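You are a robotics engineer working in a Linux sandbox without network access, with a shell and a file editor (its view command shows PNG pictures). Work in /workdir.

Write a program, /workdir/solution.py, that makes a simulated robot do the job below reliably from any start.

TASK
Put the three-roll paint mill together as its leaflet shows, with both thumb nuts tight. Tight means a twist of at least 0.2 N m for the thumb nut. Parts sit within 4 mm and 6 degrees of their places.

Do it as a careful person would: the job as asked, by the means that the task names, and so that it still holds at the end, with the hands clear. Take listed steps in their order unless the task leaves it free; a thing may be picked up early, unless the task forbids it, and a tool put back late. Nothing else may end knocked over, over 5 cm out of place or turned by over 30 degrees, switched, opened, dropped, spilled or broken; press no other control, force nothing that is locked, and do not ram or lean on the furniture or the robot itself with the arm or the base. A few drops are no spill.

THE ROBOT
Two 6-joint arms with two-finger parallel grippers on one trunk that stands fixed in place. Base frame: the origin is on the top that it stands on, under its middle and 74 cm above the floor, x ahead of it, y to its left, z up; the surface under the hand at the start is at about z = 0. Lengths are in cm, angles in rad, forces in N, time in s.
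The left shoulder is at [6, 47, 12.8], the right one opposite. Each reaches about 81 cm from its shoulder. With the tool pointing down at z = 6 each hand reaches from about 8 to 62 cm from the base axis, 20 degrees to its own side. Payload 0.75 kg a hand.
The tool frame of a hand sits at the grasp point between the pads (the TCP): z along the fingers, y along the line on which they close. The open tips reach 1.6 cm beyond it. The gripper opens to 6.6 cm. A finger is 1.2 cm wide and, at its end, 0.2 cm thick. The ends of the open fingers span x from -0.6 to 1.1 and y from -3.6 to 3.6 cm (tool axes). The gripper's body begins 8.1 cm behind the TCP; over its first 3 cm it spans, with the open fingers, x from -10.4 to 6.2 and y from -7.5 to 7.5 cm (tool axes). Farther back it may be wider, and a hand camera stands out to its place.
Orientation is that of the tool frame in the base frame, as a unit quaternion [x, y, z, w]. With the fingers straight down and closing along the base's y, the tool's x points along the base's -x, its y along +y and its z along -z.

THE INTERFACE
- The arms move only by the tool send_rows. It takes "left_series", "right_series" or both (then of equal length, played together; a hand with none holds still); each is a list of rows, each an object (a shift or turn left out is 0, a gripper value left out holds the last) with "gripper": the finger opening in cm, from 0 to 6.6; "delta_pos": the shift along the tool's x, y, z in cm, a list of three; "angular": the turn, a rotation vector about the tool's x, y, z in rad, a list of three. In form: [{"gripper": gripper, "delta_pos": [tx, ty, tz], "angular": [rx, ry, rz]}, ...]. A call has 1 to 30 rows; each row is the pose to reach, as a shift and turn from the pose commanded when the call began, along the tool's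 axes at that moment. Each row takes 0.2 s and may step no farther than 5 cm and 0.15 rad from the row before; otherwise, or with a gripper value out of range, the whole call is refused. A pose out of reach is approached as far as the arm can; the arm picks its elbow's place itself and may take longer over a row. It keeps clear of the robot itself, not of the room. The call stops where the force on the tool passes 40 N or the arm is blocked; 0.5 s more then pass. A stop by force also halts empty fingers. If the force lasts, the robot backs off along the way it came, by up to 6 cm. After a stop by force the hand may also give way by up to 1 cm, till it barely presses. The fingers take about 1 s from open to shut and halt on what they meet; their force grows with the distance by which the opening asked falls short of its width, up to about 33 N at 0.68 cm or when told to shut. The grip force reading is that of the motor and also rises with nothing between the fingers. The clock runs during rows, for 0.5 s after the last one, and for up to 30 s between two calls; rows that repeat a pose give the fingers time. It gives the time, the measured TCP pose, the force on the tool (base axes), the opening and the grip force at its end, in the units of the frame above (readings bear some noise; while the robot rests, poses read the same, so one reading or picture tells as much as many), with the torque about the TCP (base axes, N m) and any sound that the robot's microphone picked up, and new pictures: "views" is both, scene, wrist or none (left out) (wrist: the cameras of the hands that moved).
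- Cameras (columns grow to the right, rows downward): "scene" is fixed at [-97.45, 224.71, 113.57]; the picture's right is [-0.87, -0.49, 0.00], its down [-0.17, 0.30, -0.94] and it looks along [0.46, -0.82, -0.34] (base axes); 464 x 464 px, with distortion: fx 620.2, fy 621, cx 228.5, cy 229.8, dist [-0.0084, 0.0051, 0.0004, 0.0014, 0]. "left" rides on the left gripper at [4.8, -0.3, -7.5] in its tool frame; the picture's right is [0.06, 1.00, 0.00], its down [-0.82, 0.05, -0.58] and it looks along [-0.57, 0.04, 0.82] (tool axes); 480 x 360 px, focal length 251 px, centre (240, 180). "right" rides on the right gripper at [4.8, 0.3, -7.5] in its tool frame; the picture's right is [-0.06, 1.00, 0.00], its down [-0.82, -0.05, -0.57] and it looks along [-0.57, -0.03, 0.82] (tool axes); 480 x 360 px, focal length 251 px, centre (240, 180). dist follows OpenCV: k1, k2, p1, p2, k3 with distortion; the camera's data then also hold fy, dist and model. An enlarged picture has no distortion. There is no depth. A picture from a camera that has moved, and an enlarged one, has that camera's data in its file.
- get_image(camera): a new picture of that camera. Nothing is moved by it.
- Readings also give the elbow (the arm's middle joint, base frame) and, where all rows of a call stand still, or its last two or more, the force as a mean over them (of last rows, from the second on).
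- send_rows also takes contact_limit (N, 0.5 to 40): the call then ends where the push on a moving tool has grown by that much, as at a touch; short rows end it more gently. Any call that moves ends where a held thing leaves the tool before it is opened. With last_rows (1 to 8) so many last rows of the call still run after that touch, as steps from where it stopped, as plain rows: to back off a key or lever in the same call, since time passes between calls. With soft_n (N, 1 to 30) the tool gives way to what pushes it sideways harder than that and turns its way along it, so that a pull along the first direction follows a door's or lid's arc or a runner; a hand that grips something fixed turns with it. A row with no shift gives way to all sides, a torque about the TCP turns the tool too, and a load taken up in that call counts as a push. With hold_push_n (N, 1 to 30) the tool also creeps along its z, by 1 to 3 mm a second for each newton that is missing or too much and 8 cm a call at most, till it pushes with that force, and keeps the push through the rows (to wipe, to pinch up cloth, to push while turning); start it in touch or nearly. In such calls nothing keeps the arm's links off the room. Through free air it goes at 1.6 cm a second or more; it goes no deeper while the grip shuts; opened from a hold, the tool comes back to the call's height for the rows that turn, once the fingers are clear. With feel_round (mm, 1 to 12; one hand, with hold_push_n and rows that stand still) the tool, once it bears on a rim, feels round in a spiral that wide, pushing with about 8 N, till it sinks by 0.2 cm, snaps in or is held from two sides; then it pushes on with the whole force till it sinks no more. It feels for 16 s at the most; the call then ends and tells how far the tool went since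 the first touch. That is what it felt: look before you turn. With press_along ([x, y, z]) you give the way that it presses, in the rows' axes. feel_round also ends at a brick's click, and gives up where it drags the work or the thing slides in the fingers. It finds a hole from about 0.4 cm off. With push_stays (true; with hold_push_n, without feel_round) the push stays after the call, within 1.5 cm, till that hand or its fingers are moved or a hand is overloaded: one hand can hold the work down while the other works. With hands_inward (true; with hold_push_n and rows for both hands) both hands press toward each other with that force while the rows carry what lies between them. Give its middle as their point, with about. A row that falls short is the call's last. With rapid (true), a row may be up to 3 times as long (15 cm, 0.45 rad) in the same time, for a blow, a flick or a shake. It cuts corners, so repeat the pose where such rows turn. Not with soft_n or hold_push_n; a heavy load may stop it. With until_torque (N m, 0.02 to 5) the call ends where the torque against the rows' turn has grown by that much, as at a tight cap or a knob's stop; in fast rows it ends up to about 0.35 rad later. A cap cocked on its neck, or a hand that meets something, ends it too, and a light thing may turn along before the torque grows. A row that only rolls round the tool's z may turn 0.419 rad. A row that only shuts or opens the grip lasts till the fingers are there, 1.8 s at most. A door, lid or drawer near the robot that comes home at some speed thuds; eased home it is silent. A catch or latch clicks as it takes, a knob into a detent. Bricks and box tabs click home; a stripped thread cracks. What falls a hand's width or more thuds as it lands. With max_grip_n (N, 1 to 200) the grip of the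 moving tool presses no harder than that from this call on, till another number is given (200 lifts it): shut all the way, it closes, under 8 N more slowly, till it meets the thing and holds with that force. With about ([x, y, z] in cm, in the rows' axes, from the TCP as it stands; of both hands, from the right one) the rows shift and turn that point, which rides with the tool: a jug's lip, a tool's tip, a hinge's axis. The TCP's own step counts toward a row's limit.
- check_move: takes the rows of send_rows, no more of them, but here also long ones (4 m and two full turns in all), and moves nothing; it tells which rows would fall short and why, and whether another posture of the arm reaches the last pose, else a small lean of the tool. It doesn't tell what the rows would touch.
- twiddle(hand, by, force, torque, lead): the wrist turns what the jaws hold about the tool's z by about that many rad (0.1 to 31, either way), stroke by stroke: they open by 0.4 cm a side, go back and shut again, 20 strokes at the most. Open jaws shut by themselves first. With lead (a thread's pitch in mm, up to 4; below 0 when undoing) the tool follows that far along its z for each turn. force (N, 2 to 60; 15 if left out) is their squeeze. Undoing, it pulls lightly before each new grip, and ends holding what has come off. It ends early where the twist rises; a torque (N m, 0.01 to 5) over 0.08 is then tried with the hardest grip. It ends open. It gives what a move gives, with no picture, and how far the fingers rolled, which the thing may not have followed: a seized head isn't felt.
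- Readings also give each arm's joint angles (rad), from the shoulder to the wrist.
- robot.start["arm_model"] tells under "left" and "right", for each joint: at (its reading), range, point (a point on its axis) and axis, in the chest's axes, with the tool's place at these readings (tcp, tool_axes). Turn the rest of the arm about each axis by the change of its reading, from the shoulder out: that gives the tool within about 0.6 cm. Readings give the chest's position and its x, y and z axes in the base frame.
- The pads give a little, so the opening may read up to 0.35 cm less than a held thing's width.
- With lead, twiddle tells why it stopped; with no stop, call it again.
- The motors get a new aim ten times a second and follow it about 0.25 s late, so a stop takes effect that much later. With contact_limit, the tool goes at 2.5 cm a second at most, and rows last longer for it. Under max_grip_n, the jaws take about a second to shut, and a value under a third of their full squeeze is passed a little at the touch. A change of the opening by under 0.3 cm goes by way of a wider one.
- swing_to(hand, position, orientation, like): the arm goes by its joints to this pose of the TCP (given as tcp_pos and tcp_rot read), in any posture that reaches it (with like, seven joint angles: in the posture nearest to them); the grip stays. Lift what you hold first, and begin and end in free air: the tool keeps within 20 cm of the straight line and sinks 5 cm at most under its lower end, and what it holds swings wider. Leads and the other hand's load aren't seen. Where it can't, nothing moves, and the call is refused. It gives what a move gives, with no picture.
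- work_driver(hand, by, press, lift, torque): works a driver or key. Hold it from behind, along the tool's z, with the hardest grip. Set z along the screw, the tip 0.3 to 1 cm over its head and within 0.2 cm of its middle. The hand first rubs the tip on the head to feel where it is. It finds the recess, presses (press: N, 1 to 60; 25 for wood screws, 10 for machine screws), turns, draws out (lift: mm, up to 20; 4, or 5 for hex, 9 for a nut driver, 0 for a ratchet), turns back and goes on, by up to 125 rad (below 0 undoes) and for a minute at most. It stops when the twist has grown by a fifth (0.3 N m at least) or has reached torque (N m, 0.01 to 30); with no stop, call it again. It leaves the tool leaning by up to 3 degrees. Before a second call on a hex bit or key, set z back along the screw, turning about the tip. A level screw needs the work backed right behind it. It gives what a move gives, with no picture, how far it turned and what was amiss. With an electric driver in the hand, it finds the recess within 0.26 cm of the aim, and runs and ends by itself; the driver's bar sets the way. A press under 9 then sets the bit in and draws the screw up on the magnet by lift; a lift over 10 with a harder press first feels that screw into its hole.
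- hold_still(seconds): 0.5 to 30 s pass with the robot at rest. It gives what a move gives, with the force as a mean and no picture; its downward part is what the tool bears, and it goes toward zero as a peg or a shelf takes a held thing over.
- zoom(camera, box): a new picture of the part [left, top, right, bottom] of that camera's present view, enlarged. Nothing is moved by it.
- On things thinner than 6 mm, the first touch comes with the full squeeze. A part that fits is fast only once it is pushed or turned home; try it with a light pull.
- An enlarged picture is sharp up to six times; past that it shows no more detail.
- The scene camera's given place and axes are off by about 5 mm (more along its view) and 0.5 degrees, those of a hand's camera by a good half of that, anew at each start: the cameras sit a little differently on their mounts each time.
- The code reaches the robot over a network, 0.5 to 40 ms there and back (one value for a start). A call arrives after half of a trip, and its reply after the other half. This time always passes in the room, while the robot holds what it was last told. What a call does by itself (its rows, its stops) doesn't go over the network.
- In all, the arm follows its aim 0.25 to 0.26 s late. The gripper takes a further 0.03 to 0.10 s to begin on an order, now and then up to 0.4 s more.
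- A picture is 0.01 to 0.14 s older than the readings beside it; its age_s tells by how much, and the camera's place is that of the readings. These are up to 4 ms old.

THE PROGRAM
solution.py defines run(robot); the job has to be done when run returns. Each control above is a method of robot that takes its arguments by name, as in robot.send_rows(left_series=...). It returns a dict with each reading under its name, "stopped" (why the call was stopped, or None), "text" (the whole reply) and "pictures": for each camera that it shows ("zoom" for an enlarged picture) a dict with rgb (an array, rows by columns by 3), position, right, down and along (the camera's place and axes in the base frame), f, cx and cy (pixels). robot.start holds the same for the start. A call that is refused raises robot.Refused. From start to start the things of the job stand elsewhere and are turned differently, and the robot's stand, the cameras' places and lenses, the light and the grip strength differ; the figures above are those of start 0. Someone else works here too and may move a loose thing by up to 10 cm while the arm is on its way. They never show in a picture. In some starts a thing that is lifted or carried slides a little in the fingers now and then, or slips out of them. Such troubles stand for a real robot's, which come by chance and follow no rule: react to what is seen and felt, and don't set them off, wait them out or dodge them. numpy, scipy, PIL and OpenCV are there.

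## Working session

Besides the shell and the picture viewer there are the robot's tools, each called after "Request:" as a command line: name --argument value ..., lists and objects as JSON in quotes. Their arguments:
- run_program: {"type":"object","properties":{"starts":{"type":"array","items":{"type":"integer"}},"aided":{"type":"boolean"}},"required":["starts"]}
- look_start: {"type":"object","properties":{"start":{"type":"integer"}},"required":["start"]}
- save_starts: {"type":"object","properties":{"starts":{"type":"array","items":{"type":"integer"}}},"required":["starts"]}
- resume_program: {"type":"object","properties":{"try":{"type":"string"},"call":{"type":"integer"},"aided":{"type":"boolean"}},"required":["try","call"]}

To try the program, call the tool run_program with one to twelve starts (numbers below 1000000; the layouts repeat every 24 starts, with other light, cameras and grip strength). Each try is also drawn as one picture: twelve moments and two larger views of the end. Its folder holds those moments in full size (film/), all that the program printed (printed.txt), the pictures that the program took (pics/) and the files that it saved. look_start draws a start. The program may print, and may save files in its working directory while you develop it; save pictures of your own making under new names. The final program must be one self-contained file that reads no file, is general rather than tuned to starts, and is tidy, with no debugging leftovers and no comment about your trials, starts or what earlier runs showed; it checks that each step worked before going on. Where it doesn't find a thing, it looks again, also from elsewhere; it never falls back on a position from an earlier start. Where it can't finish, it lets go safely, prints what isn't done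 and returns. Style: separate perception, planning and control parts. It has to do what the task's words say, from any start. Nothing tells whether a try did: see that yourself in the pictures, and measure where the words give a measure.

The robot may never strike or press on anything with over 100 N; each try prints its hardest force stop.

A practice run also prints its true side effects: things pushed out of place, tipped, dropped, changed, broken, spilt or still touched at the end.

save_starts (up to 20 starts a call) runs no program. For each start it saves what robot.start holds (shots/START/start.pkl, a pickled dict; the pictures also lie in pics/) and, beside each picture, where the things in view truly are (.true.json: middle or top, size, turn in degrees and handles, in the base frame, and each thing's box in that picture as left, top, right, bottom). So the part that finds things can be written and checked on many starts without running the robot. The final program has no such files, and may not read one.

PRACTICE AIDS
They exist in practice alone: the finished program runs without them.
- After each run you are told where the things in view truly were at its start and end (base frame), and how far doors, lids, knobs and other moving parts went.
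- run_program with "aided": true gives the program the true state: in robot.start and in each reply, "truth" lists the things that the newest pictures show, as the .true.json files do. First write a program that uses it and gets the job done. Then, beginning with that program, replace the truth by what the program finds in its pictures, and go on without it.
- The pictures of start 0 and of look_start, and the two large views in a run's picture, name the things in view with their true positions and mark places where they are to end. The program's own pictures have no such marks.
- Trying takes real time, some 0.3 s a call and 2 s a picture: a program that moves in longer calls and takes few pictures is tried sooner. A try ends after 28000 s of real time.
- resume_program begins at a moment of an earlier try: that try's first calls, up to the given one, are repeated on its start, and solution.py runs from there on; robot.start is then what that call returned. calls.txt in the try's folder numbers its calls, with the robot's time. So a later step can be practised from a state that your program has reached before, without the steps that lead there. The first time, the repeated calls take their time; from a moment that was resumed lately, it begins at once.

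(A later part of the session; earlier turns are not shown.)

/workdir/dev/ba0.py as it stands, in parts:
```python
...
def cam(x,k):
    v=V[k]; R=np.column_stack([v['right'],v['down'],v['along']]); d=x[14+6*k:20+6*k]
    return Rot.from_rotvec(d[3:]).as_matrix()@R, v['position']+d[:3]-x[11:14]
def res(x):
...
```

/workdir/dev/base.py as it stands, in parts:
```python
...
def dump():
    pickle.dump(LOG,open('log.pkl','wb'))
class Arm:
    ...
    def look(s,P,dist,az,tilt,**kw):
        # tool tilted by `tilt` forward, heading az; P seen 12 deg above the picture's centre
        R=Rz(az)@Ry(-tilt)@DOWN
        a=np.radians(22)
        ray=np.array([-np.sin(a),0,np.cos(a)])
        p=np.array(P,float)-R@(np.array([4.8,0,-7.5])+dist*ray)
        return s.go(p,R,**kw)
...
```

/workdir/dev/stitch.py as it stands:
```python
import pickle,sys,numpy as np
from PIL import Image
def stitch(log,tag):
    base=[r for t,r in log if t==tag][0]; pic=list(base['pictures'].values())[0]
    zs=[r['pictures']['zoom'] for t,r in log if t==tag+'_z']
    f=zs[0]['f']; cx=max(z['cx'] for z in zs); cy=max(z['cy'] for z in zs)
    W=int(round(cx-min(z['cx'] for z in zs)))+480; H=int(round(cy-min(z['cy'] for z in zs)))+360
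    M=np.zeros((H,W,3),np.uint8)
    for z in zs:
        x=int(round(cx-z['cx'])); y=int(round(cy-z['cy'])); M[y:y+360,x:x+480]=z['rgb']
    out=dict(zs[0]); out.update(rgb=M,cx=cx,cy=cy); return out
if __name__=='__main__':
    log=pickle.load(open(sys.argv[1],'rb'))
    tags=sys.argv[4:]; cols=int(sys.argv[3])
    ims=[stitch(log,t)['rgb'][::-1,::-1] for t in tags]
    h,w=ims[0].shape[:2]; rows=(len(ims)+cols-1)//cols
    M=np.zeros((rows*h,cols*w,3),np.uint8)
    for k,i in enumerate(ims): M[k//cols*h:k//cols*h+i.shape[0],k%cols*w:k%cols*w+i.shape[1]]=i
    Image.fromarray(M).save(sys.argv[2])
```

```bash
mkdir -p /workdir/src && cd /workdir && cat > src/a_head.py <<'EOF'
"""Assemble the three-roll paint mill with a two-armed robot.

Lengths are in cm and angles in rad.  Poses are 4 x 4 matrices.

  Geometry    poses and small helpers
  Models      the shapes of the mill, its parts and the fingers
  Perception  edge fits of these shapes to the pictures of the hand cameras
  Planning    arm kinematics, collision checks and the choice of grasps
  Control     arm motion, picking and placing, and the leaflet's steps
"""
import itertools

import cv2
import numpy as np
from scipy.spatial import ConvexHull
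from scipy.spatial.transform import Rotation

# ======================================================================================
# Geometry
# ======================================================================================

X, Y, Z = np.eye(3)
DEG = np.pi / 180


def unit(v):
    v = np.asarray(v, float)
    return v / (np.linalg.norm(v, axis=-1, keepdims=True) + 1e-12)


def skew(v):
    return np.array([[0, -v[2], v[1]], [v[2], 0, -v[0]], [-v[1], v[0], 0.0]])


def rot(vector):
    """The rotation matrix of a rotation vector."""
    angle = np.sqrt(np.dot(vector, vector))
    if angle < 1e-9:
        return np.eye(3)
    k = skew(np.asarray(vector) / angle)
    return np.eye(3) + np.sin(angle) * k + (1 - np.cos(angle)) * k @ k


def rotvec(matrix):
    """The rotation vector of a rotation matrix."""
    v = 0.5 * np.array([matrix[2, 1] - matrix[1, 2], matrix[0, 2] - matrix[2, 0], matrix[1, 0] - matrix[0, 1]])
    sine, cosine = np.sqrt(v @ v), 0.5 * (matrix[0, 0] + matrix[1, 1] + matrix[2, 2] - 1)
    if cosine < -0.99:
        return Rotation.from_matrix(matrix).as_rotvec()
    return v * (np.arctan2(sine, cosine) / sine) if sine > 1e-9 else v


def pose(position=(0, 0, 0), rotation=None):
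    out = np.eye(4)
    out[:3, 3] = position
    if rotation is not None:
        out[:3, :3] = rotation
    return out


def inv(p):
    return pose(-p[:3, :3].T @ p[:3, 3], p[:3, :3].T)


def apply(p, points):
    return np.asarray(points, float) @ p[:3, :3].T + p[:3, 3]


def shifted(p, shift):
    """The pose moved along the outer axes."""
    return pose(p[:3, 3] + shift, p[:3, :3])


def to_pose(step):
    """The pose of a six-vector (shift, rotation vector)."""
    return pose(step[:3], rot(step[3:]))


def to_step(p):
    return np.concatenate([p[:3, 3], rotvec(p[:3, :3])])


def between(a, b, share):
    """The pose that lies this share of the way from a to b."""
    return a @ to_pose(share * to_step(inv(a) @ b))


def gap(a, b):
    """Distance and angle between two poses."""
    step = to_step(inv(a) @ b)
    return np.linalg.norm(step[:3]), np.linalg.norm(step[3:])


def adjoint(p):
    """Carries a small step in the axes of p over to the outer axes."""
    r = p[:3, :3]
    return np.block([[r, skew(p[:3, 3]) @ r], [np.zeros((3, 3)), r]])


def spread(shift, turn_deg):
    """Covariance of a small step, from one or three deviations each of shift and turn."""
    return np.diag(np.concatenate([np.ones(3) * shift, np.ones(3) * np.asarray(turn_deg) * DEG]) ** 2)


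def carry(covariance, p):
    """A covariance given in the axes of p, in the outer axes."""
    a = adjoint(p)
    return a @ covariance @ a.T


def wrap(angle, period=2 * np.pi):
    return (angle + period / 2) % period - period / 2


def heading(p):
    return np.arctan2(p[1, 0], p[0, 0])


EOF
cat > src/b_solids.py <<'EOF'
# ======================================================================================
# Models
# ======================================================================================

TABLE, BLUE, BRASS, STEEL, SHEET, GRANITE, BLACK, WOOD, HOLE, HIDDEN = range(10)
EDGE_STEP = 0.1


class Polyhedron:
    """The convex hull of some corners.  trust is the weight of its edges in a fit."""

    def __init__(self, corners, material, trust=1.0):
        self.corners, self.material, self.trust = np.array(corners, float), material, trust
        planes = []
        for plane in ConvexHull(self.corners).equations:
            if not any(np.allclose(plane, other, atol=1e-6) for other in planes):
                planes.append(plane)
        self.planes = np.array(planes)
        on_plane = np.abs(self.corners @ self.planes[:, :3].T + self.planes[:, 3]) < 1e-6
        self.edges = [(self.corners[i], self.corners[j])
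                      for i, j in itertools.combinations(range(len(self.corners)), 2)
                      if (on_plane[i] & on_plane[j]).sum() >= 2]

    def outline(self):
        return [line_points(a, b) for a, b in self.edges]


class Cylinder:
    """A cylinder along one of the three axes, from lo to hi, through the point `at`."""

    def __init__(self, axis, lo, hi, radius, material, at=(0, 0, 0), trust=1.0):
        self.axis, self.radius, self.material, self.trust = np.eye(3)[axis], radius, material, trust
        self.base = np.array(at, float)
        self.base[axis], self.length = min(lo, hi), abs(hi - lo)
        self.across = np.eye(3)[[(axis + 1) % 3, (axis + 2) % 3]]
        self.corners = np.vstack([p for p, _ in self.outline(12)])

    def outline(self, count=None):
        count = count or max(12, int(2 * np.pi * self.radius / EDGE_STEP))
        a = np.arange(count) * 2 * np.pi / count
        out = np.column_stack([np.cos(a), np.sin(a)]) @ self.across
        return [(self.base + end * self.axis + self.radius * out, np.cross(self.axis, out))
                for end in (0, self.length)]

    def contour(self, eye):
        """The two lines along which an eye at that place sees the side end."""
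        out = eye - self.base
        out = out - (out @ self.axis) * self.axis
        cosine = self.radius / (np.linalg.norm(out) + 1e-9)
        if cosine >= 1 or self.length < 2 * EDGE_STEP:
            return []
        out = unit(out)
        side = np.sqrt(1 - cosine ** 2) * np.cross(self.axis, out)
        feet = [self.base + self.radius * (cosine * out + sign * side) for sign in (-1, 1)]
        return [line_points(foot, foot + self.length * self.axis) for foot in feet]


def line_points(a, b):
    """Points along a line and its direction at each."""
    count = max(1, int(np.linalg.norm(b - a) / EDGE_STEP))
    return a + np.outer((np.arange(count) + 0.5) / count, b - a), np.tile(unit(b - a), (count, 1))


def box(xs, ys, zs, material, trust=1.0):
    return Polyhedron(list(itertools.product(xs, ys, zs)), material, trust)


def prism(axis, lo, hi, outline, material, trust=1.0):
    """A convex outline, given in the two other coordinates, drawn out along an axis."""
    return Polyhedron([np.insert(np.array(p, float), axis, end) for p in outline for end in (lo, hi)],
                      material, trust)


class Shape:
    """A rigid thing made of convex solids: it gives its edges and can be hit by rays."""

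    def __init__(self, solids):
        self.solids = solids
        self.corners = np.vstack([s.corners for s in solids])
        self.centre = (self.corners.min(0) + self.corners.max(0)) / 2
        self.radius = np.linalg.norm(self.corners - self.centre, axis=1).max()
        self.fixed_edges = self._gather([(s, s.outline()) for s in solids if s.trust > 0])

    @staticmethod
    def _gather(lines_of_solids):
        rows = [np.column_stack([p, t, np.full(len(p), s.trust)]) for s, lines in lines_of_solids for p, t in lines]
        return np.vstack(rows) if rows else np.zeros((0, 7))

    def edges(self, eye):
        """Rows of point, direction and trust for all edges and contours, hidden ones too."""
        contours = [(s, s.contour(eye)) for s in self.solids if isinstance(s, Cylinder) and s.trust > 0]
        return np.vstack([self.fixed_edges, self._gather(contours)])

    def cast(self, eye, rays):
        """For each ray the length (in ray lengths) to the first hit, its material and its normal."""
        depth, material, normal = np.full(len(rays), np.inf), np.full(len(rays), TABLE), np.zeros((len(rays), 3))
        for solid in self.solids:
            hit = _hit_cylinder if isinstance(solid, Cylinder) else _hit_polyhedron
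            index, length, facing = hit(solid, eye, rays)
            nearer = length < depth[index]
            index = index[nearer]
            depth[index], material[index], normal[index] = length[nearer], solid.material, facing[nearer]
        return depth, material, normal


def _hit_polyhedron(solid, eye, rays):
    normals = solid.planes[:, :3]
    inside = -(normals @ eye + solid.planes[:, 3])
    front = inside < 0
    if not front.any() or front.all():
        return np.zeros(0, int), np.zeros(0), np.zeros((0, 3))
    nearness = (normals / np.where(np.abs(inside) < 1e-9, 1e-9, inside)[:, None]) @ rays.T
    enter = nearness[front].min(0)
    index = np.flatnonzero(enter > np.maximum(nearness[~front].max(0), 1e-9))
    return index, 1 / enter[index], normals[front][nearness[front][:, index].argmin(0)]


def _hit_cylinder(solid, eye, rays):
    start, flat = solid.across @ (eye - solid.base), rays @ solid.across.T
    a, b = (flat ** 2).sum(1) + 1e-12, flat @ start
    room = b * b - a * (start @ start - solid.radius ** 2)
    index = np.flatnonzero(room > 0)
    a, b, root = a[index], b[index], np.sqrt(room[index])
    along, height = rays[index] @ solid.axis + 1e-12, (eye - solid.base) @ solid.axis
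    caps = np.array([-height / along, (solid.length - height) / along])
    side, cap = (-b - root) / a, caps.min(0)
    enter = np.maximum(side, cap)
    hit = (enter > 0) & (enter < np.minimum((-b + root) / a, caps.max(0)))
    outward = (start + enter[:, None] * flat[index]) @ solid.across / solid.radius
    facing = np.where((side > cap)[:, None], outward, -np.sign(along)[:, None] * solid.axis)
    return index[hit], enter[hit], facing[hit]


EOF
cat > src/d_vision.py <<'EOF'
# ======================================================================================
# Perception: fitting shapes to pictures
# ======================================================================================

# What each material looks like: its blueness (B - R) / (B + R), and its log brightness
# against the table's (nan where it varies too much to tell).
BLUENESS = np.array([0, 0.55, -0.65, 0, 0.06, 0, 0, -0.42, np.nan, np.nan])
BRIGHTNESS = np.array([0, -0.9, np.nan, np.nan, -0.5, -0.3, -1.7, -0.6, -1.6, np.nan])


class View:
    """One picture of a hand camera, white-balanced, with its lens."""

    def __init__(self, picture, gains=(1, 1, 1)):
        self.f, self.centre = picture["f"], np.array([picture["cx"] - 0.5, picture["cy"] - 0.5])
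        self.raw = picture["rgb"].astype(np.float32) * np.array(gains, np.float32)
        self.rgb = cv2.GaussianBlur(self.raw, (0, 0), 0.7)
        self.size = np.array(self.rgb.shape[1::-1])

    def project(self, points):
        return self.centre + self.f * points[..., :2] / np.maximum(points[..., 2:], 1e-3)

    def rays(self, pixels):
        return np.concatenate([(pixels - self.centre) / self.f, np.ones(pixels.shape[:-1] + (1,))], -1)

    def holds(self, pixels, border=3):
        return ((pixels > border) & (pixels < self.size - 1 - border)).all(-1)


def read_at(image, pixels):
    """Bilinear values of an image at a 2-D array of pixels."""
    return cv2.remap(image, pixels.astype(np.float32), None, cv2.INTER_LINEAR, borderMode=cv2.BORDER_REPLICATE)


def blueness(rgb):
    return (rgb[..., 2] - rgb[..., 0]) / (rgb[..., 2] + rgb[..., 0] + 20)


def brightness(rgb):
    return np.log(rgb.mean(-1) + 8)


def cast_scene(scene, rays):
    """First hits of camera rays in a scene, which is a list of (shape, pose in the camera)."""
    depth, material, normal = np.full(len(rays), np.inf), np.full(len(rays), TABLE), np.zeros((len(rays), 3))
    directions = unit(rays)
    for shape, place in scene:
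        centre = apply(place, shape.centre)
        along = directions @ centre
        index = np.flatnonzero(centre @ centre - np.maximum(along, 0) ** 2 < shape.radius ** 2)
        if len(index):
            d, m, n = shape.cast(inv(place)[:3, 3], rays[index] @ place[:3, :3])
            nearer = d < depth[index]
            index = index[nearer]
            depth[index], material[index], normal[index] = d[nearer], m[nearer], n[nearer] @ place[:3, :3].T
    return depth, material, normal


class Edges:
    """The edges of a shape that a view should show, and the materials on their two sides."""

    def __init__(self, shape, place, view, others=(), spacing=4.0):
        rows = shape.edges(inv(place)[:3, 3])
        seen = apply(place, rows[:, :3])
        pixels = view.project(seen)
        along = view.project(seen + EDGE_STEP * rows[:, 3:6] @ place[:3, :3].T) - pixels
        length = np.linalg.norm(along, axis=1)
        usable = (seen[:, 2] > 2) & view.holds(pixels)
        turn = np.floor(np.cumsum(np.where(usable, np.minimum(length / spacing, 1), 0)))
        index = np.flatnonzero(usable & (np.diff(turn, prepend=0) > 0))
        along = unit(along[index])
        pixels, normals, depth = pixels[index], np.column_stack([-along[:, 1], along[:, 0]]), seen[index, 2]

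        rays = view.rays(np.stack([pixels - 0.6 * normals, pixels + 0.6 * normals])).reshape(-1, 3)
        d, m, n = (a.reshape(2, len(index), *a.shape[1:]) for a in cast_scene([(shape, place), *others], rays))
        d = np.minimum(d, 1e3)
        slack = 0.1 + 2.0 * np.sqrt(depth / view.f)
        own = np.abs(d - depth) < slack
        in_sight = own.any(0) & (d.min(0) > depth - slack) & (m != HIDDEN).all(0)
        crease = (n[0] * n[1]).sum(1) < 0.8
        step = (np.abs(d[0] - d[1]) > slack + 0.1)
        keep = in_sight & ((m[0] != m[1]) | crease | step)
        self.view, self.index = view, index[keep]
        self.points, self.normals, self.trust = rows[self.index, :3], normals[keep], rows[self.index, 6]
        self.pixels, self.sides = pixels[keep], m[:, keep]

    def __len__(self):
        return len(self.points)

    def likeness(self, before, after):
        """How well the colours on two sides of a line suit each edge: 0 to 1.  Axis 0 runs over the edges."""
        shape = (-1,) + (1,) * (before.ndim - 2)
        tint_due = (BLUENESS[self.sides[1]] - BLUENESS[self.sides[0]]).reshape(shape)
        light_due = (BRIGHTNESS[self.sides[1]] - BRIGHTNESS[self.sides[0]]).reshape(shape)
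        tint, light = blueness(after) - blueness(before), brightness(after) - brightness(before)
        by_tint = np.abs(np.nan_to_num(tint_due)) > 0.3
        by_light = np.abs(np.nan_to_num(light_due)) > 0.45
        light = np.where(by_light, light * np.sign(np.nan_to_num(light_due)), np.abs(light))
        alike = np.where(np.isnan(tint_due), 1, np.exp(-(tint / 0.3) ** 2))
        return np.clip(np.where(by_tint, tint / np.where(by_tint, tint_due, 1) * 2.2 - 0.2,
                                alike * (light - 0.02) / 0.16), 0, 1)

    def search(self, reach, count=4):
        """The best few places along each edge's normal where the picture has such an edge."""
        steps = np.arange(-reach - 2, reach + 3)
        line = self.pixels[:, None] + steps[:, None] * self.normals[:, None]
        along = self.normals[:, None, ::-1] * [1, -1]
        colours = sum(read_at(self.view.rgb, line + k * along) for k in (-1.5, 0, 1.5)) / 3
        slope = np.linalg.norm(colours[:, 2:] - colours[:, :-2], axis=2)
        left, middle, right = slope[:, :-2], slope[:, 1:-1], slope[:, 2:]
        peak = (middle > left) & (middle >= right) & self.view.holds(line[:, 2:-2], 1)
        quality = peak * self.likeness(colours[:, :-4], colours[:, 4:])
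        quality *= 0.5 + 0.5 * middle / ((middle * (quality > 0.2)).max(1, keepdims=True) + 1e-6).clip(middle)
        offset = steps[2:-2] + 0.5 * (left - right) / np.minimum(left - 2 * middle + right, -1e-6)
        best = np.argsort(-quality, axis=1)[:, :count]
        self.quality = np.take_along_axis(quality, best, 1)
        self.offsets = np.where(self.quality > 0, np.take_along_axis(offset, best, 1), 0)

    def jacobian(self, place):
        """How far each edge moves along its normal for a small step of the shape."""
        seen = apply(place, self.points)
        pull = np.column_stack([self.normals, -(self.normals * seen[:, :2]).sum(1) / seen[:, 2]])
        pull = (pull * self.view.f / seen[:, 2:]) @ place[:3, :3]
        return np.hstack([pull, np.cross(self.points, pull)])


class Fit:
    """A shape's pose in the camera, its covariance, and the share of its edges that were found."""

    def __init__(self, place, covariance, score=0.0, count=0):
        self.place, self.covariance, self.score, self.count = place, covariance, score, count


EDGE_NOISE = 2.0


def fit_shape(shape, guess, covariance, views, others=(), start=None, reaches=(10, 5, 3)):
    """Pull a shape's edges onto those of the views.  guess and covariance are the prior."""
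    place, prior = (guess if start is None else start), np.linalg.inv(covariance)
    result = Fit(place, covariance)
    for reach in reaches:
        edges = [e for e in (Edges(shape, place, view, others) for view in views) if len(e)]
        if sum(map(len, edges)) < 8:
            return Fit(place, covariance)
        for e in edges:
            e.search(reach)
        jacobian = np.vstack([e.jacobian(place) for e in edges])
        offsets, quality = np.vstack([e.offsets for e in edges]), np.vstack([e.quality for e in edges])
        trust = np.concatenate([e.trust for e in edges])
        pull, step = prior @ to_step(inv(place) @ guess), np.zeros(6)
        for width in np.geomspace(0.6 * reach, max(0.6, 0.15 * reach), 8):
            vote = quality * np.exp(-0.5 * ((offsets - (jacobian @ step)[:, None]) / width) ** 2)
            total = vote.sum(1)
            weight = trust * total / (total + 0.15) / EDGE_NOISE ** 2
            aim = (vote * offsets).sum(1) / (total + 1e-9)
            information = prior + jacobian.T @ (weight[:, None] * jacobian)
            step = np.linalg.solve(information, pull + jacobian.T @ (weight * aim))
        found = (np.minimum(2 * quality, 1) * np.exp(-0.5 * ((offsets - (jacobian @ step)[:, None]) / 1.2) ** 4)).max(1)
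        place = place @ to_pose(step)
        result = Fit(place, np.linalg.inv(information), found @ trust / trust.sum(), trust.sum())
    return result


EOF
cat > dev/shapes0.py <<'EOF'
def frame_shape(P):
    g=lambda k:P[k]
    s=[box((P['bx0'],P['bx1']),(-P['by'],P['by']),(0,P['bz']),BLUE)]
    p,w=P['pitch'],P['sw']
    for sg in (-1,1):
        ys=(sg*P['yi'],sg*P['yo'])
        prof=[(P['xf'],P['n0'],P['zf']),(P['n0'],P['n1'],P['zn']),(P['n1'],P['x0'],P['zf']),(P['x0'],-p-w,P['zt']),(-p-w,-p+w,P['zs']),(-p+w,-w,P['zt']),(-w,w,P['zs']),(w,p-w,P['zt']),(p-w,p+w,P['zs']),(p+w,P['x1'],P['zt']),(P['x1'],P['xr'],P['zr'])]
        for a,b,z in prof: s.append(box((a,b),ys,(P['bz'],z),BLUE))
        s.append(Cylinder(2,P['zt'],P['zstud'],P['rstud'],STEEL,(P['xstud'],sg*P['ystud'],0)))
        for x in (P['xb0'],P['xb1']): s.append(Cylinder(2,P['bz'],P['zb'],P['rb'],STEEL,(x,sg*P['yb'],0),0.3))
    at=(P['xd'],0,P['zd'])
    s.append(Cylinder(1,-P['yi'],P['yi'],P['rd'],STEEL,at))
    s.append(Cylinder(1,-P['yo'],-P['yp0'],P['rd'],STEEL,at,0))
    s.append(Cylinder(1,-P['yp0'],-P['yp1'],P['rp'],BRASS,at,0.2))
    s.append(Cylinder(1,-P['yp1'],-P['yc'],P['rc'],STEEL,at))
    s.append(box((P['xd']-P['sq'],P['xd']+P['sq']),(-P['yc'],-P['ysq']),(P['zd']-P['sq'],P['zd']+P['sq']),STEEL))
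    s.append(box((P['xg']-P['wg'],P['xg']+P['wg']),(-P['yg'],P['yg']),(P['bz'],P['zg0']),BLUE,0.5))
    s.append(Cylinder(1,-P['yg'],P['yg'],P['rg'],BLUE,(P['xg'],0,P['zg']),0.5))
    return Shape(s)
FRAME0=dict(bx0=-11.6,bx1=9.6,by=8.45,bz=1.0,pitch=4.1,sw=0.65,yi=4.8,yo=6.4,xf=-8.5,n0=-7.5,n1=-6.6,zf=6.9,zn=5.35,x0=-5.8,zt=9.5,zs=6.35,x1=5.75,xr=9.3,zr=8.3,zstud=11.05,rstud=0.4,xstud=-2.05,ystud=5.6,xb0=-10.2,xb1=8.7,yb=7.5,zb=1.3,rb=0.5,xd=7.9,zd=7.0,rd=0.6,yp0=6.8,yp1=7.7,rp=1.35,yc=8.9,rc=0.9,sq=0.5,ysq=11.0,xg=-10.45,wg=0.35,yg=3.0,zg0=2.5,zg=2.7,rg=0.3)
def roll_shape(P,left,right):
    s=[Cylinder(1,-P['hl'],P['hl'],P['r'],GRANITE)]
    for sg,gear in ((1,left),(-1,right)):
        end=P['ge']if gear else P['se']
        s.append(Cylinder(1,sg*P['hl'],sg*end,P['rs'],STEEL))
        if gear: s.append(Cylinder(1,sg*P['g0'],sg*P['g1'],P[gear[0]],gear[1],trust=0.3))
    return Shape(s)
ROLL0=dict(hl=4.5,r=2.0,ge=7.7,se=6.6,rs=0.6,g0=6.8,g1=7.6,big=2.6,small=1.45)
def comb_shape(P):
    s=[box((-P['hl'],P['hl']),(-P['hw'],P['hw']),(P['z0'],P['z1']),BLUE)]
    for x in (-P['pitch'],0,P['pitch']): s.append(box((x-P['tw'],x+P['tw']),(-P['ty'],P['ty']),(0,P['z0']),BRASS))
    s.append(Cylinder(2,P['z1'],P['zp'],P['rp'],STEEL,(P['xp'],0,0)))
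    s.append(Cylinder(2,P['z1'],P['z1']+0.01,P['rh'],HOLE,(P['xh'],0,0)))
    return Shape(s)
COMB0=dict(hl=5.6,hw=0.8,z0=1.9,z1=2.6,pitch=4.1,tw=0.57,ty=0.72,zp=3.8,rp=0.3,xp=2.3,rh=0.47,xh=-2.05)
def hopper_shape(P):
    s=[]; t=P['t']
    for sg in (-1,1):
        s.append(prism(1,-P['hl']+t,P['hl']-t,[(sg*P['w0'],0),(sg*(P['w0']-t),0),(sg*P['w1'],P['h']),(sg*(P['w1']-t),P['h'])],SHEET))
        s.append(prism(1,sg*(P['hl']-t),sg*P['hl'],[(-P['w0'],0),(P['w0'],0),(-P['w1'],P['h']),(P['w1'],P['h'])],SHEET))
        s.append(box((-P['ew'],P['ew']),(sg*P['hl'],sg*P['el']),(P['e0'],P['e1']),SHEET))
        s.append(Cylinder(2,P['e1'],P['e1']+0.01,P['rh'],STEEL,(0,sg*P['yh'],0)))
    return Shape(s)
HOPPER0=dict(t=0.15,hl=4.45,w0=1.5,w1=2.3,h=4.0,ew=0.9,el=6.5,e0=0.9,e1=1.2,rh=0.4,yh=5.6)
def chute_shape(P):
    s=[box((P['x0'],P['x1']),(-P['hw'],P['hw']),(P['z0'],P['z1']),SHEET)]
    for sg in (-1,1):
        s.append(box((P['x0'],P['xw']),(sg*P['wi'],sg*P['hw']),(P['z1'],P['zw']),SHEET))
        s.append(Cylinder(1,sg*P['hw'],sg*P['pl'],P['rp'],STEEL,(0,0,P['zp'])))
    return Shape(s)
CHUTE0=dict(x0=-7.0,x1=0.8,hw=4.45,z0=0.15,z1=0.35,xw=0.4,wi=4.2,zw=1.8,pl=6.6,rp=0.4,zp=0.4)
def crank_shape(P):
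    # origin: middle of the hub's inner face; +y toward the mill; arm hangs along -z
    s=[Cylinder(1,-P['hl'],0,P['r'],BLUE),
       box((-P['aw'],P['aw']),(P['a0'],P['a1']),(P['az'],-0.9),BLUE),
       Cylinder(1,P['h1'],P['a0'],P['hr'],WOOD,(0,0,P['hz']),0.3),
       box((-P['sq'],P['sq']),(-P['hl']-0.01,-P['hl']),(-P['sq'],P['sq']),STEEL)]
    return Shape(s)
CRANK0=dict(hl=2.0,r=1.1,aw=0.6,a0=-1.0,a1=-0.2,az=-5.0,h1=-4.8,hr=0.75,hz=-4.5,sq=0.56)
def post_shape(P):
    return Shape([box((-P['w'],P['w']),(P['y0'],P['y1']),(P['bz'],P['h']),WOOD),box((-P['bw'],P['bw']),(P['b0'],P['b1']),(0,P['bz']),WOOD)])
POST0=dict(w=0.8,y0=0.0,y1=1.4,bz=0.8,h=8.6,bw=2.0,b0=-1.2,b1=2.0)
def nut_shape(P):
    return Shape([Cylinder(2,P['z0'],P['h'],P['r'],BRASS),Cylinder(2,0,P['z0'],P['rb'],BRASS,trust=0.3),Cylinder(2,P['h'],P['h']+0.01,P['rh'],HOLE)])
NUT0=dict(z0=0.4,h=1.5,r=1.27,rb=0.8,rh=0.42)
EOF
cat > dev/tools.py <<'EOF'
import sys,pickle,time,os
sys.path.insert(0,'/workdir/dev')
from stitch import stitch
from PIL import Image
def campose(pic):
    R=np.column_stack([pic['right'],pic['down'],pic['along']]); u,_,vt=np.linalg.svd(R)
    return pose(pic['position'],u@vt)
def draw(view,items,others=(),scale=1,rot180=True):
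    im=np.clip(view.raw,0,255).astype(np.uint8)
    if scale!=1: im=cv2.resize(im,None,fx=scale,fy=scale,interpolation=cv2.INTER_CUBIC)
    for k,(shape,place) in enumerate(items):
        e=Edges(shape,place,view,list(others)+[x for j,x in enumerate(items) if j!=k])
        if not len(e): continue
        e.search(3)
        ok=((e.quality>0.3)&(np.abs(e.offsets)<1.3)).any(1)
        for p,o in zip(e.pixels,ok):
            cv2.circle(im,tuple(int(round(v)) for v in ((p+0.5)*scale-0.5)*8),8,(0,255,0) if o else (255,0,0),-1,cv2.LINE_AA,3)
    return im[::-1,::-1] if rot180 else im
def save(ims,cols,out='/tmp/m0.png',scale=1):
    h=max(i.shape[0] for i in ims); w=max(i.shape[1] for i in ims); rows=(len(ims)+cols-1)//cols
    M=np.zeros((rows*h,cols*w,3),np.uint8)
    for k,i in enumerate(ims): M[k//cols*h:k//cols*h+i.shape[0],k%cols*w:k%cols*w+i.shape[1]]=i
    if scale!=1: M=cv2.resize(M,None,fx=scale,fy=scale,interpolation=cv2.INTER_AREA)
    Image.fromarray(M).save(out)
def calibrate(make,P,free,shots,iters=4,reach=4,sig=0.3,posecov=None):
    """shots: list of dict(views, place, guess, cov, others). Joint fit of shape parameters and poses."""
    P=dict(P); P0=dict(P); n=len(free)
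    for it in range(iters):
        shape=make(P); alts=[]
        for k in free:
            Q=dict(P); Q[k]+=1e-4; alts.append(make(Q))
        N=n+6*len(shots); Js=[];O=[];Qs=[];W=[]
        for si,s in enumerate(shots):
            eye=inv(s['place'])[:3,3]; base=shape.edges(eye)[:,:3]
            dP=[]
            for a in alts:
                b=a.edges(eye)[:,:3]; assert b.shape==base.shape,(free[len(dP)],)
                dP.append((b-base)/1e-4)
            for v in s['views']:
                e=Edges(shape,s['place'],v,s.get('others',()))
                if not len(e): continue
                e.search(reach); j=e.jacobian(s['place']); J=np.zeros((len(e),N))
                J[:,n+6*si:n+6*si+6]=j
                for k in range(n): J[:,k]=(dP[k][e.index]*j[:,:3]).sum(1)
                Js.append(J);O.append(e.offsets);Qs.append(e.quality);W.append(e.trust)
        J=np.vstack(Js);O=np.vstack(O);Q=np.vstack(Qs);W=np.concatenate(W)
        pr=np.zeros((N,N)); pull=np.zeros(N)
        for k in range(n): pr[k,k]=1/sig**2; pull[k]=(P0[free[k]]-P[free[k]])/sig**2
        for si,s in enumerate(shots):
            sl=slice(n+6*si,n+6*si+6); pr[sl,sl]=np.linalg.inv(s['cov']); pull[sl]=pr[sl,sl]@to_step(inv(s['place'])@s['guess'])
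        st=np.zeros(N)
        for width in np.geomspace(0.6*reach,max(0.7,0.15*reach),8):
            vote=Q*np.exp(-0.5*((O-(J@st)[:,None])/width)**2); tot=vote.sum(1); w=W*tot/(tot+0.15)/4; aim=(vote*O).sum(1)/(tot+1e-9)
            H=pr+J.T@(w[:,None]*J); st=np.linalg.solve(H,pull+J.T@(w*aim))
        for k in range(n): P[free[k]]+=st[k]
        for si,s in enumerate(shots): s['place']=s['place']@to_pose(st[n+6*si:n+6*si+6])
        sd=np.sqrt(np.diag(np.linalg.inv(H)))[:n]
    print('inl %.2f'%(w.sum()*4/W.sum()),' '.join(f'{k}={P[k]:.3f}({s*1000:.0f})' for k,s in zip(free,sd)))
    return P
def jitter(P): return {k:v+0.0013*((i*7)%5+1)/3 for i,(k,v) in enumerate(P.items())}
def tiles(log,tag):
    return [View(r['pictures']['zoom']) for t,r in log if t==tag+'_z']
EOF
cat > dev/cal_frame.py <<'EOF'
for f in ('src/a_head.py','src/b_solids.py','src/d_vision.py','dev/shapes0.py','dev/tools.py'): exec(open('/workdir/'+f).read())
log=pickle.load(open('runs/005_start0/log.pkl','rb'))
P=jitter(FRAME0); shape=frame_shape(P)
W=pose([32.96,-3.69,0.15])
corr={0:([-0.03,0.22,-0.3],[-3.02,0.33,-1.95]),1:([0.14,0.21,0.06],[-2.93,1.16,-0.57]),2:([-0.04,-0.36,-0.14],[-1.4,-0.52,-0.8]),3:([-0.07,-0.07,0.37],[-0.36,-1.31,-1.15])}
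shots=[]
for k in range(4):
    pic=stitch(log,f'f{k}'); C=campose(pic); C=pose(C[:3,3]+corr[k][0],rot(np.radians(corr[k][1]))@C[:3,:3])
    g=inv(C)@W; cov=carry(spread(0.5,3),inv(g)); views=tiles(log,f'f{k}')
    t=time.time(); f=fit_shape(shape,g,cov,views,reaches=(14,8,4)); print(k,f.score,f.count,time.time()-t)
    shots.append(dict(views=views,place=f.place,guess=g,cov=cov,big=View(pic)))
free=[k for k in P if k not in('pitch','bz')]
P=calibrate(frame_shape,P,free,shots,reach=8,iters=3)
P=calibrate(frame_shape,P,free,shots,reach=4,iters=3)
pickle.dump(P,open('dev/frameP.pkl','wb'))
save([draw(s['big'],[(frame_shape(P),s['place'])]) for s in shots],2)
EOF
python3 dev/cal_frame.py
```

```text
0 0.6254302954329878 1882.9 0.1291489601135254
1 0.5937640575107745 2108.0 0.1479473114013672
2 0.5972548241937267 2230.0 0.16484546661376953
3 0.6419735207831788 1758.0 0.12457489967346191
inl 0.74 bx0=-11.553(13) bx1=9.836(20) by=8.490(8) sw=0.648(3) yi=4.848(5) yo=6.417(6) xf=-8.513(9) n0=-7.494(9) n1=-6.586(8) zf=7.069(14) zn=5.466(20) x0=-5.800(7) zt=9.610(13) zs=6.554(14) x1=5.769(13) xr=9.414(15) zr=8.509(16) zstud=11.245(20) rstud=0.378(5) xstud=-2.031(8) ystud=5.628(8) xb0=-10.087(20) xb1=8.792(37) yb=7.553(18) zb=1.434(41) rb=0.480(11) xd=8.008(12) zd=7.174(16) rd=0.693(5) yp0=6.761(35) yp1=7.632(21) rp=1.251(23) yc=8.876(13) rc=0.891(10) sq=0.475(5) ysq=11.028(14) xg=-10.454(11) wg=0.219(6) yg=2.966(20) zg0=3.233(48) zg=3.332(36) rg=0.214(6)
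inl 0.67 bx0=-11.555(14) bx1=9.858(21) by=8.494(8) sw=0.645(3) yi=4.847(5) yo=6.414(7) xf=-8.514(9) n0=-7.476(9) n1=-6.593(9) zf=7.077(15) zn=5.467(22) x0=-5.808(7) zt=9.624(14) zs=6.557(15) x1=5.774(14) xr=9.417(16) zr=8.525(17) zstud=11.173(21) rstud=0.400(5) xstud=-2.036(9) ystud=5.632(9) xb0=-10.084(22) xb1=8.798(39) yb=7.548(19) zb=1.447(43) rb=0.485(12) xd=8.007(13) zd=7.193(18) rd=0.693(5) yp0=6.756(39) yp1=7.659(24) rp=1.267(24) yc=8.869(14) rc=0.894(10) sq=0.477(5) ysq=11.028(15) xg=-10.456(12) wg=0.216(7) yg=3.108(29) zg0=3.261(59) zg=3.355(39) rg=0.216(6)
```

View /tmp/m0.png

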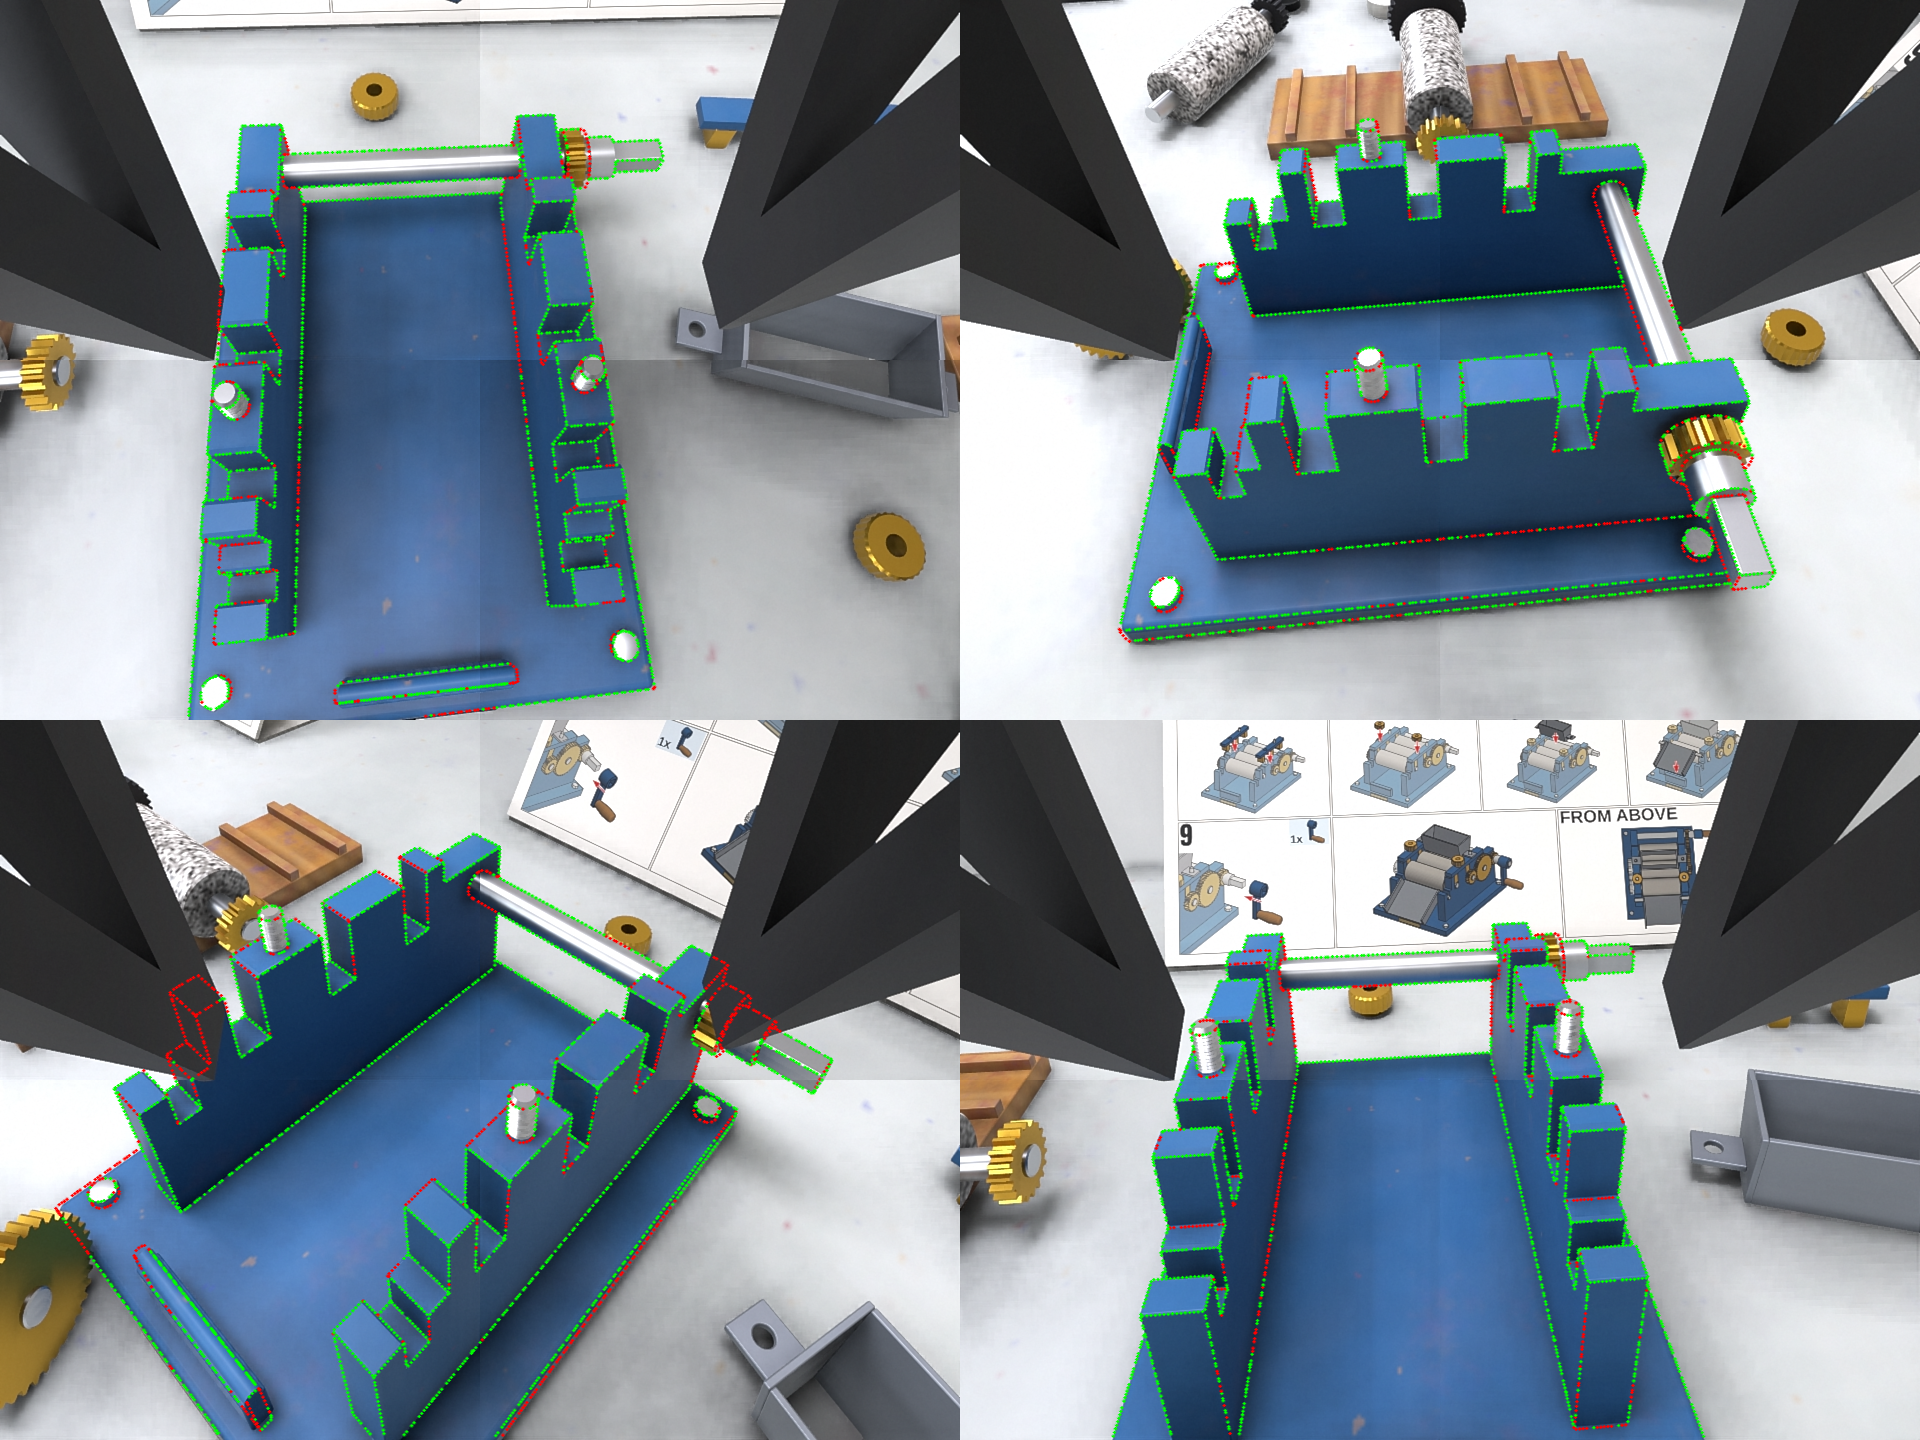

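```bash
cd /workdir && python3 - <<'EOF'
s=open('src/d_vision.py').read()
s=s.replace('''        self.size = np.array(self.rgb.shape[1::-1])
''','''        self.looks = looks(self.rgb)
        self.size = np.array(self.rgb.shape[1::-1])
''')
s=s.replace('''def blueness(rgb):
    return (rgb[..., 2] - rgb[..., 0]) / (rgb[..., 2] + rgb[..., 0] + 20)


def brightness(rgb):
    return np.log(rgb.mean(-1) + 8)
''','''def looks(rgb):
    """Blueness and log brightness, along the last axis."""
    red, blue = rgb[..., 0], rgb[..., 2]
    return np.stack([(blue - red) / (blue + red + 20), np.log((red + rgb[..., 1] + blue) / 3 + 8)], -1)
''')
s=s.replace('''    def likeness(self, before, after):
        """How well the colours on two sides of a line suit each edge: 0 to 1.  Axis 0 runs over the edges."""
        shape = (-1,) + (1,) * (before.ndim - 2)
        tint_due = (BLUENESS[self.sides[1]] - BLUENESS[self.sides[0]]).reshape(shape)
        light_due = (BRIGHTNESS[self.sides[1]] - BRIGHTNESS[self.sides[0]]).reshape(shape)
        tint, light = blueness(after) - blueness(before), brightness(after) - brightness(before)
''','''    def likeness(self, change):
        """How well changes of look across a line suit each edge (axis 0), from 0 to 1."""
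        tint_due = (BLUENESS[self.sides[1]] - BLUENESS[self.sides[0]])[:, None]
        light_due = (BRIGHTNESS[self.sides[1]] - BRIGHTNESS[self.sides[0]])[:, None]
        tint, light = change[..., 0], change[..., 1]
''')
s=s.replace('''        quality = peak * self.likeness(colours[:, :-4], colours[:, 4:])
''','''        look = looks(colours)
        quality = peak * self.likeness(look[:, 4:] - look[:, :-4])
''')
s=s.replace('''    def jacobian(self, place):''','''    def slide(self, reach, stride=2):
        """The best shift of all edges together, within reach pixels, and the mean likeness there."""
        steps = np.arange(-reach, reach + 1, stride)
        shifts = np.stack(np.meshgrid(steps, steps), -1).reshape(-1, 2)
        middle, half = self.pixels[:, None] + shifts, 0.9 * stride * self.normals[:, None]
        score = self.trust @ self.likeness(read_at(self.view.looks, middle + half)
                                           - read_at(self.view.looks, middle - half)) / self.trust.sum()
        return shifts[score.argmax()], score.max()

    def jacobian(self, place):''')
open('src/d_vision.py','w').write(s)
EOF
cat > dev/cal_parts.py <<'EOF'
for f in ('src/a_head.py','src/b_solids.py','src/d_vision.py','dev/shapes0.py','dev/tools.py'): exec(open('/workdir/'+f).read())
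log=pickle.load(open('runs/006_start0/log.pkl','rb'))
def mk(shape,W,tags,others=lambda p:[]):
    shots=[]
    for tag in tags:
        pic=stitch(log,tag); C=campose(pic); g=inv(C)@W; cov=carry(spread(0.4,3),inv(g))+spread(0.05,0.5)
        small=dict(pic); small['rgb']=cv2.resize(pic['rgb'],None,fx=0.25,fy=0.25,interpolation=cv2.INTER_AREA)
        for k in('f','cx','cy'): small[k]=pic[k]/4
        v=View(small); e=Edges(shape,g,v,others(g)); sh,sc=e.slide(30)
        c=v.project(apply(g,shape.centre)); a,b=unit(v.rays(c)),unit(v.rays(c+sh))
        st=pose(rotation=rot(np.cross(a,b)))@g
        f=fit_shape(shape,g,cov,[v],others(st),start=st,reaches=(5,3)); views=tiles(log,tag)
        f=fit_shape(shape,g,cov,views,others(f.place),start=f.place,reaches=(12,8))
        print(tag,sh,round(sc,2),round(f.score,2),end='; ')
        shots.append(dict(views=views,place=f.place,guess=g,cov=cov,big=View(pic),others=others(f.place)))
    print(); return shots
def W(c,yaw,off): return pose(c,rot(Z*np.radians(yaw+90)))@pose(off)
ims=[]
def do(make,P,fixed,w,tags,show,reaches=(14,8,5),**kw):
    P=jitter(P); shots=mk(make(P),w,tags,**kw)
    for r in reaches:
        P=calibrate(make,P,[k for k in P if k not in fixed],shots,reach=r,iters=2) if r==reaches[-1] else quiet(make,P,fixed,shots,r)
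    for k in show: ims.append(draw(shots[k]['big'],[(make(P),shots[k]['place'])],shots[k]['others']))
    return P,shots
def quiet(make,P,fixed,shots,r):
    import io,contextlib
    with contextlib.redirect_stdout(io.StringIO()): return calibrate(make,P,[k for k in P if k not in fixed],shots,reach=r,iters=2)
which=sys.argv[1]
if which=='a':
    do(comb_shape,COMB0,['hl','z1'],W([46.4,-25.5,0],-5,[0,0,0]),['comb0','comb1','comb2'],[1,2])
    do(hopper_shape,HOPPER0,['el'],W([33.6,-22.6,0],-108,[0,0,0]),['hop0','hop1','hop2'],[0,1])
    do(chute_shape,CHUTE0,['pl','zp'],W([45,-43,0],86,[3.1,0,0]),['chute0','chute1','chute2','chute3'],[0,3])
else:
    do(lambda P:roll_shape(P,('big',BLACK),('small',BRASS)),ROLL0,['r','se'],W([34.9,17.5,3.4],-90,[0,0,0]),['two0','two1','two2'],[0])
    do(lambda P:roll_shape(P,('small',BLACK),None),ROLL0,['r','big'],W([20.3,23.2,2.0],-116,[0,-0.55,0]),['blk0','blk1'],[0])
    P,sh=do(crank_shape,CRANK0,['r'],pose([33.4,-31.6,7.25]),['crank0','crank1','crank2','crank3'],[0,2],others=lambda g:[(post_shape(POST0),g@pose([0,0,-7.25]))])
    do(post_shape,POST0,['y0'],pose([33.4,-31.6,0]),['crank0','crank1','crank2','crank3'],[0,3],others=lambda g:[(crank_shape(P),g@pose([0,0,7.25]))])
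save(ims,2,scale=0.75)
EOF
python3 dev/cal_parts.py a
```

```text
comb0 [20 -2] 0.71 0.81; comb1 [  0 -22] 0.68 0.46; comb2 [-12  12] 0.71 0.71; 
inl 0.71 hw=0.802(2) z0=1.841(3) pitch=4.108(4) tw=0.570(3) ty=0.797(4) zp=3.638(10) rp=0.302(5) xp=2.265(9) rh=0.481(4) xh=-2.058(7)
hop0 [ 20 -10] 0.58 0.36; hop1 [-6 12] 0.67 0.42; hop2 [  0 -22] 0.71 0.41; 
inl 0.52 t=0.001(2) hl=4.328(6) w0=1.430(3) w1=2.212(3) h=4.205(8) ew=0.865(5) e0=1.222(13) e1=1.498(6) rh=0.387(5) yh=5.574(10)
chute0 [12  4] 0.78 0.66; chute1 [10  0] 0.71 0.54; chute2 [-12   4] 0.69 0.59; chute3 [ -2 -18] 0.57 0.66; Traceback (most recent call last):
  File "/workdir/dev/cal_parts.py", line 32, in <module>
    do(chute_shape,CHUTE0,['pl','zp'],W([45,-43,0],86,[3.1,0,0]),['chute0','chute1','chute2','chute3'],[0,3])
    ~~^^^^^^^^^^^^^^^^^^^^^^^^^^^^^^^^^^^^^^^^^^^^^^^^^^^^^^^^^^^^^^^^^^^^^^^^^^^^^^^^^^^^^^^^^^^^^^^^^^^^^^^
  File "/workdir/dev/cal_parts.py", line 22, in do
    P=calibrate(make,P,[k for k in P if k not in fixed],shots,reach=r,iters=2) if r==reaches[-1] else quiet(make,P,fixed,shots,r)
                                                                                                      ~~~~~^^^^^^^^^^^^^^^^^^^^^^
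  File "/workdir/dev/cal_parts.py", line 27, in quiet
    with contextlib.redirect_stdout(io.StringIO()): return calibrate(make,P,[k for k in P if k not in fixed],shots,reach=r,iters=2)
                                                           ~~~~~~~~~^^^^^^^^^^^^^^^^^^^^^^^^^^^^^^^^^^^^^^^^^^^^^^^^^^^^^^^^^^^^^^^
  File "<string>", line 37, in calibrate
AssertionError: ('xw',)
```

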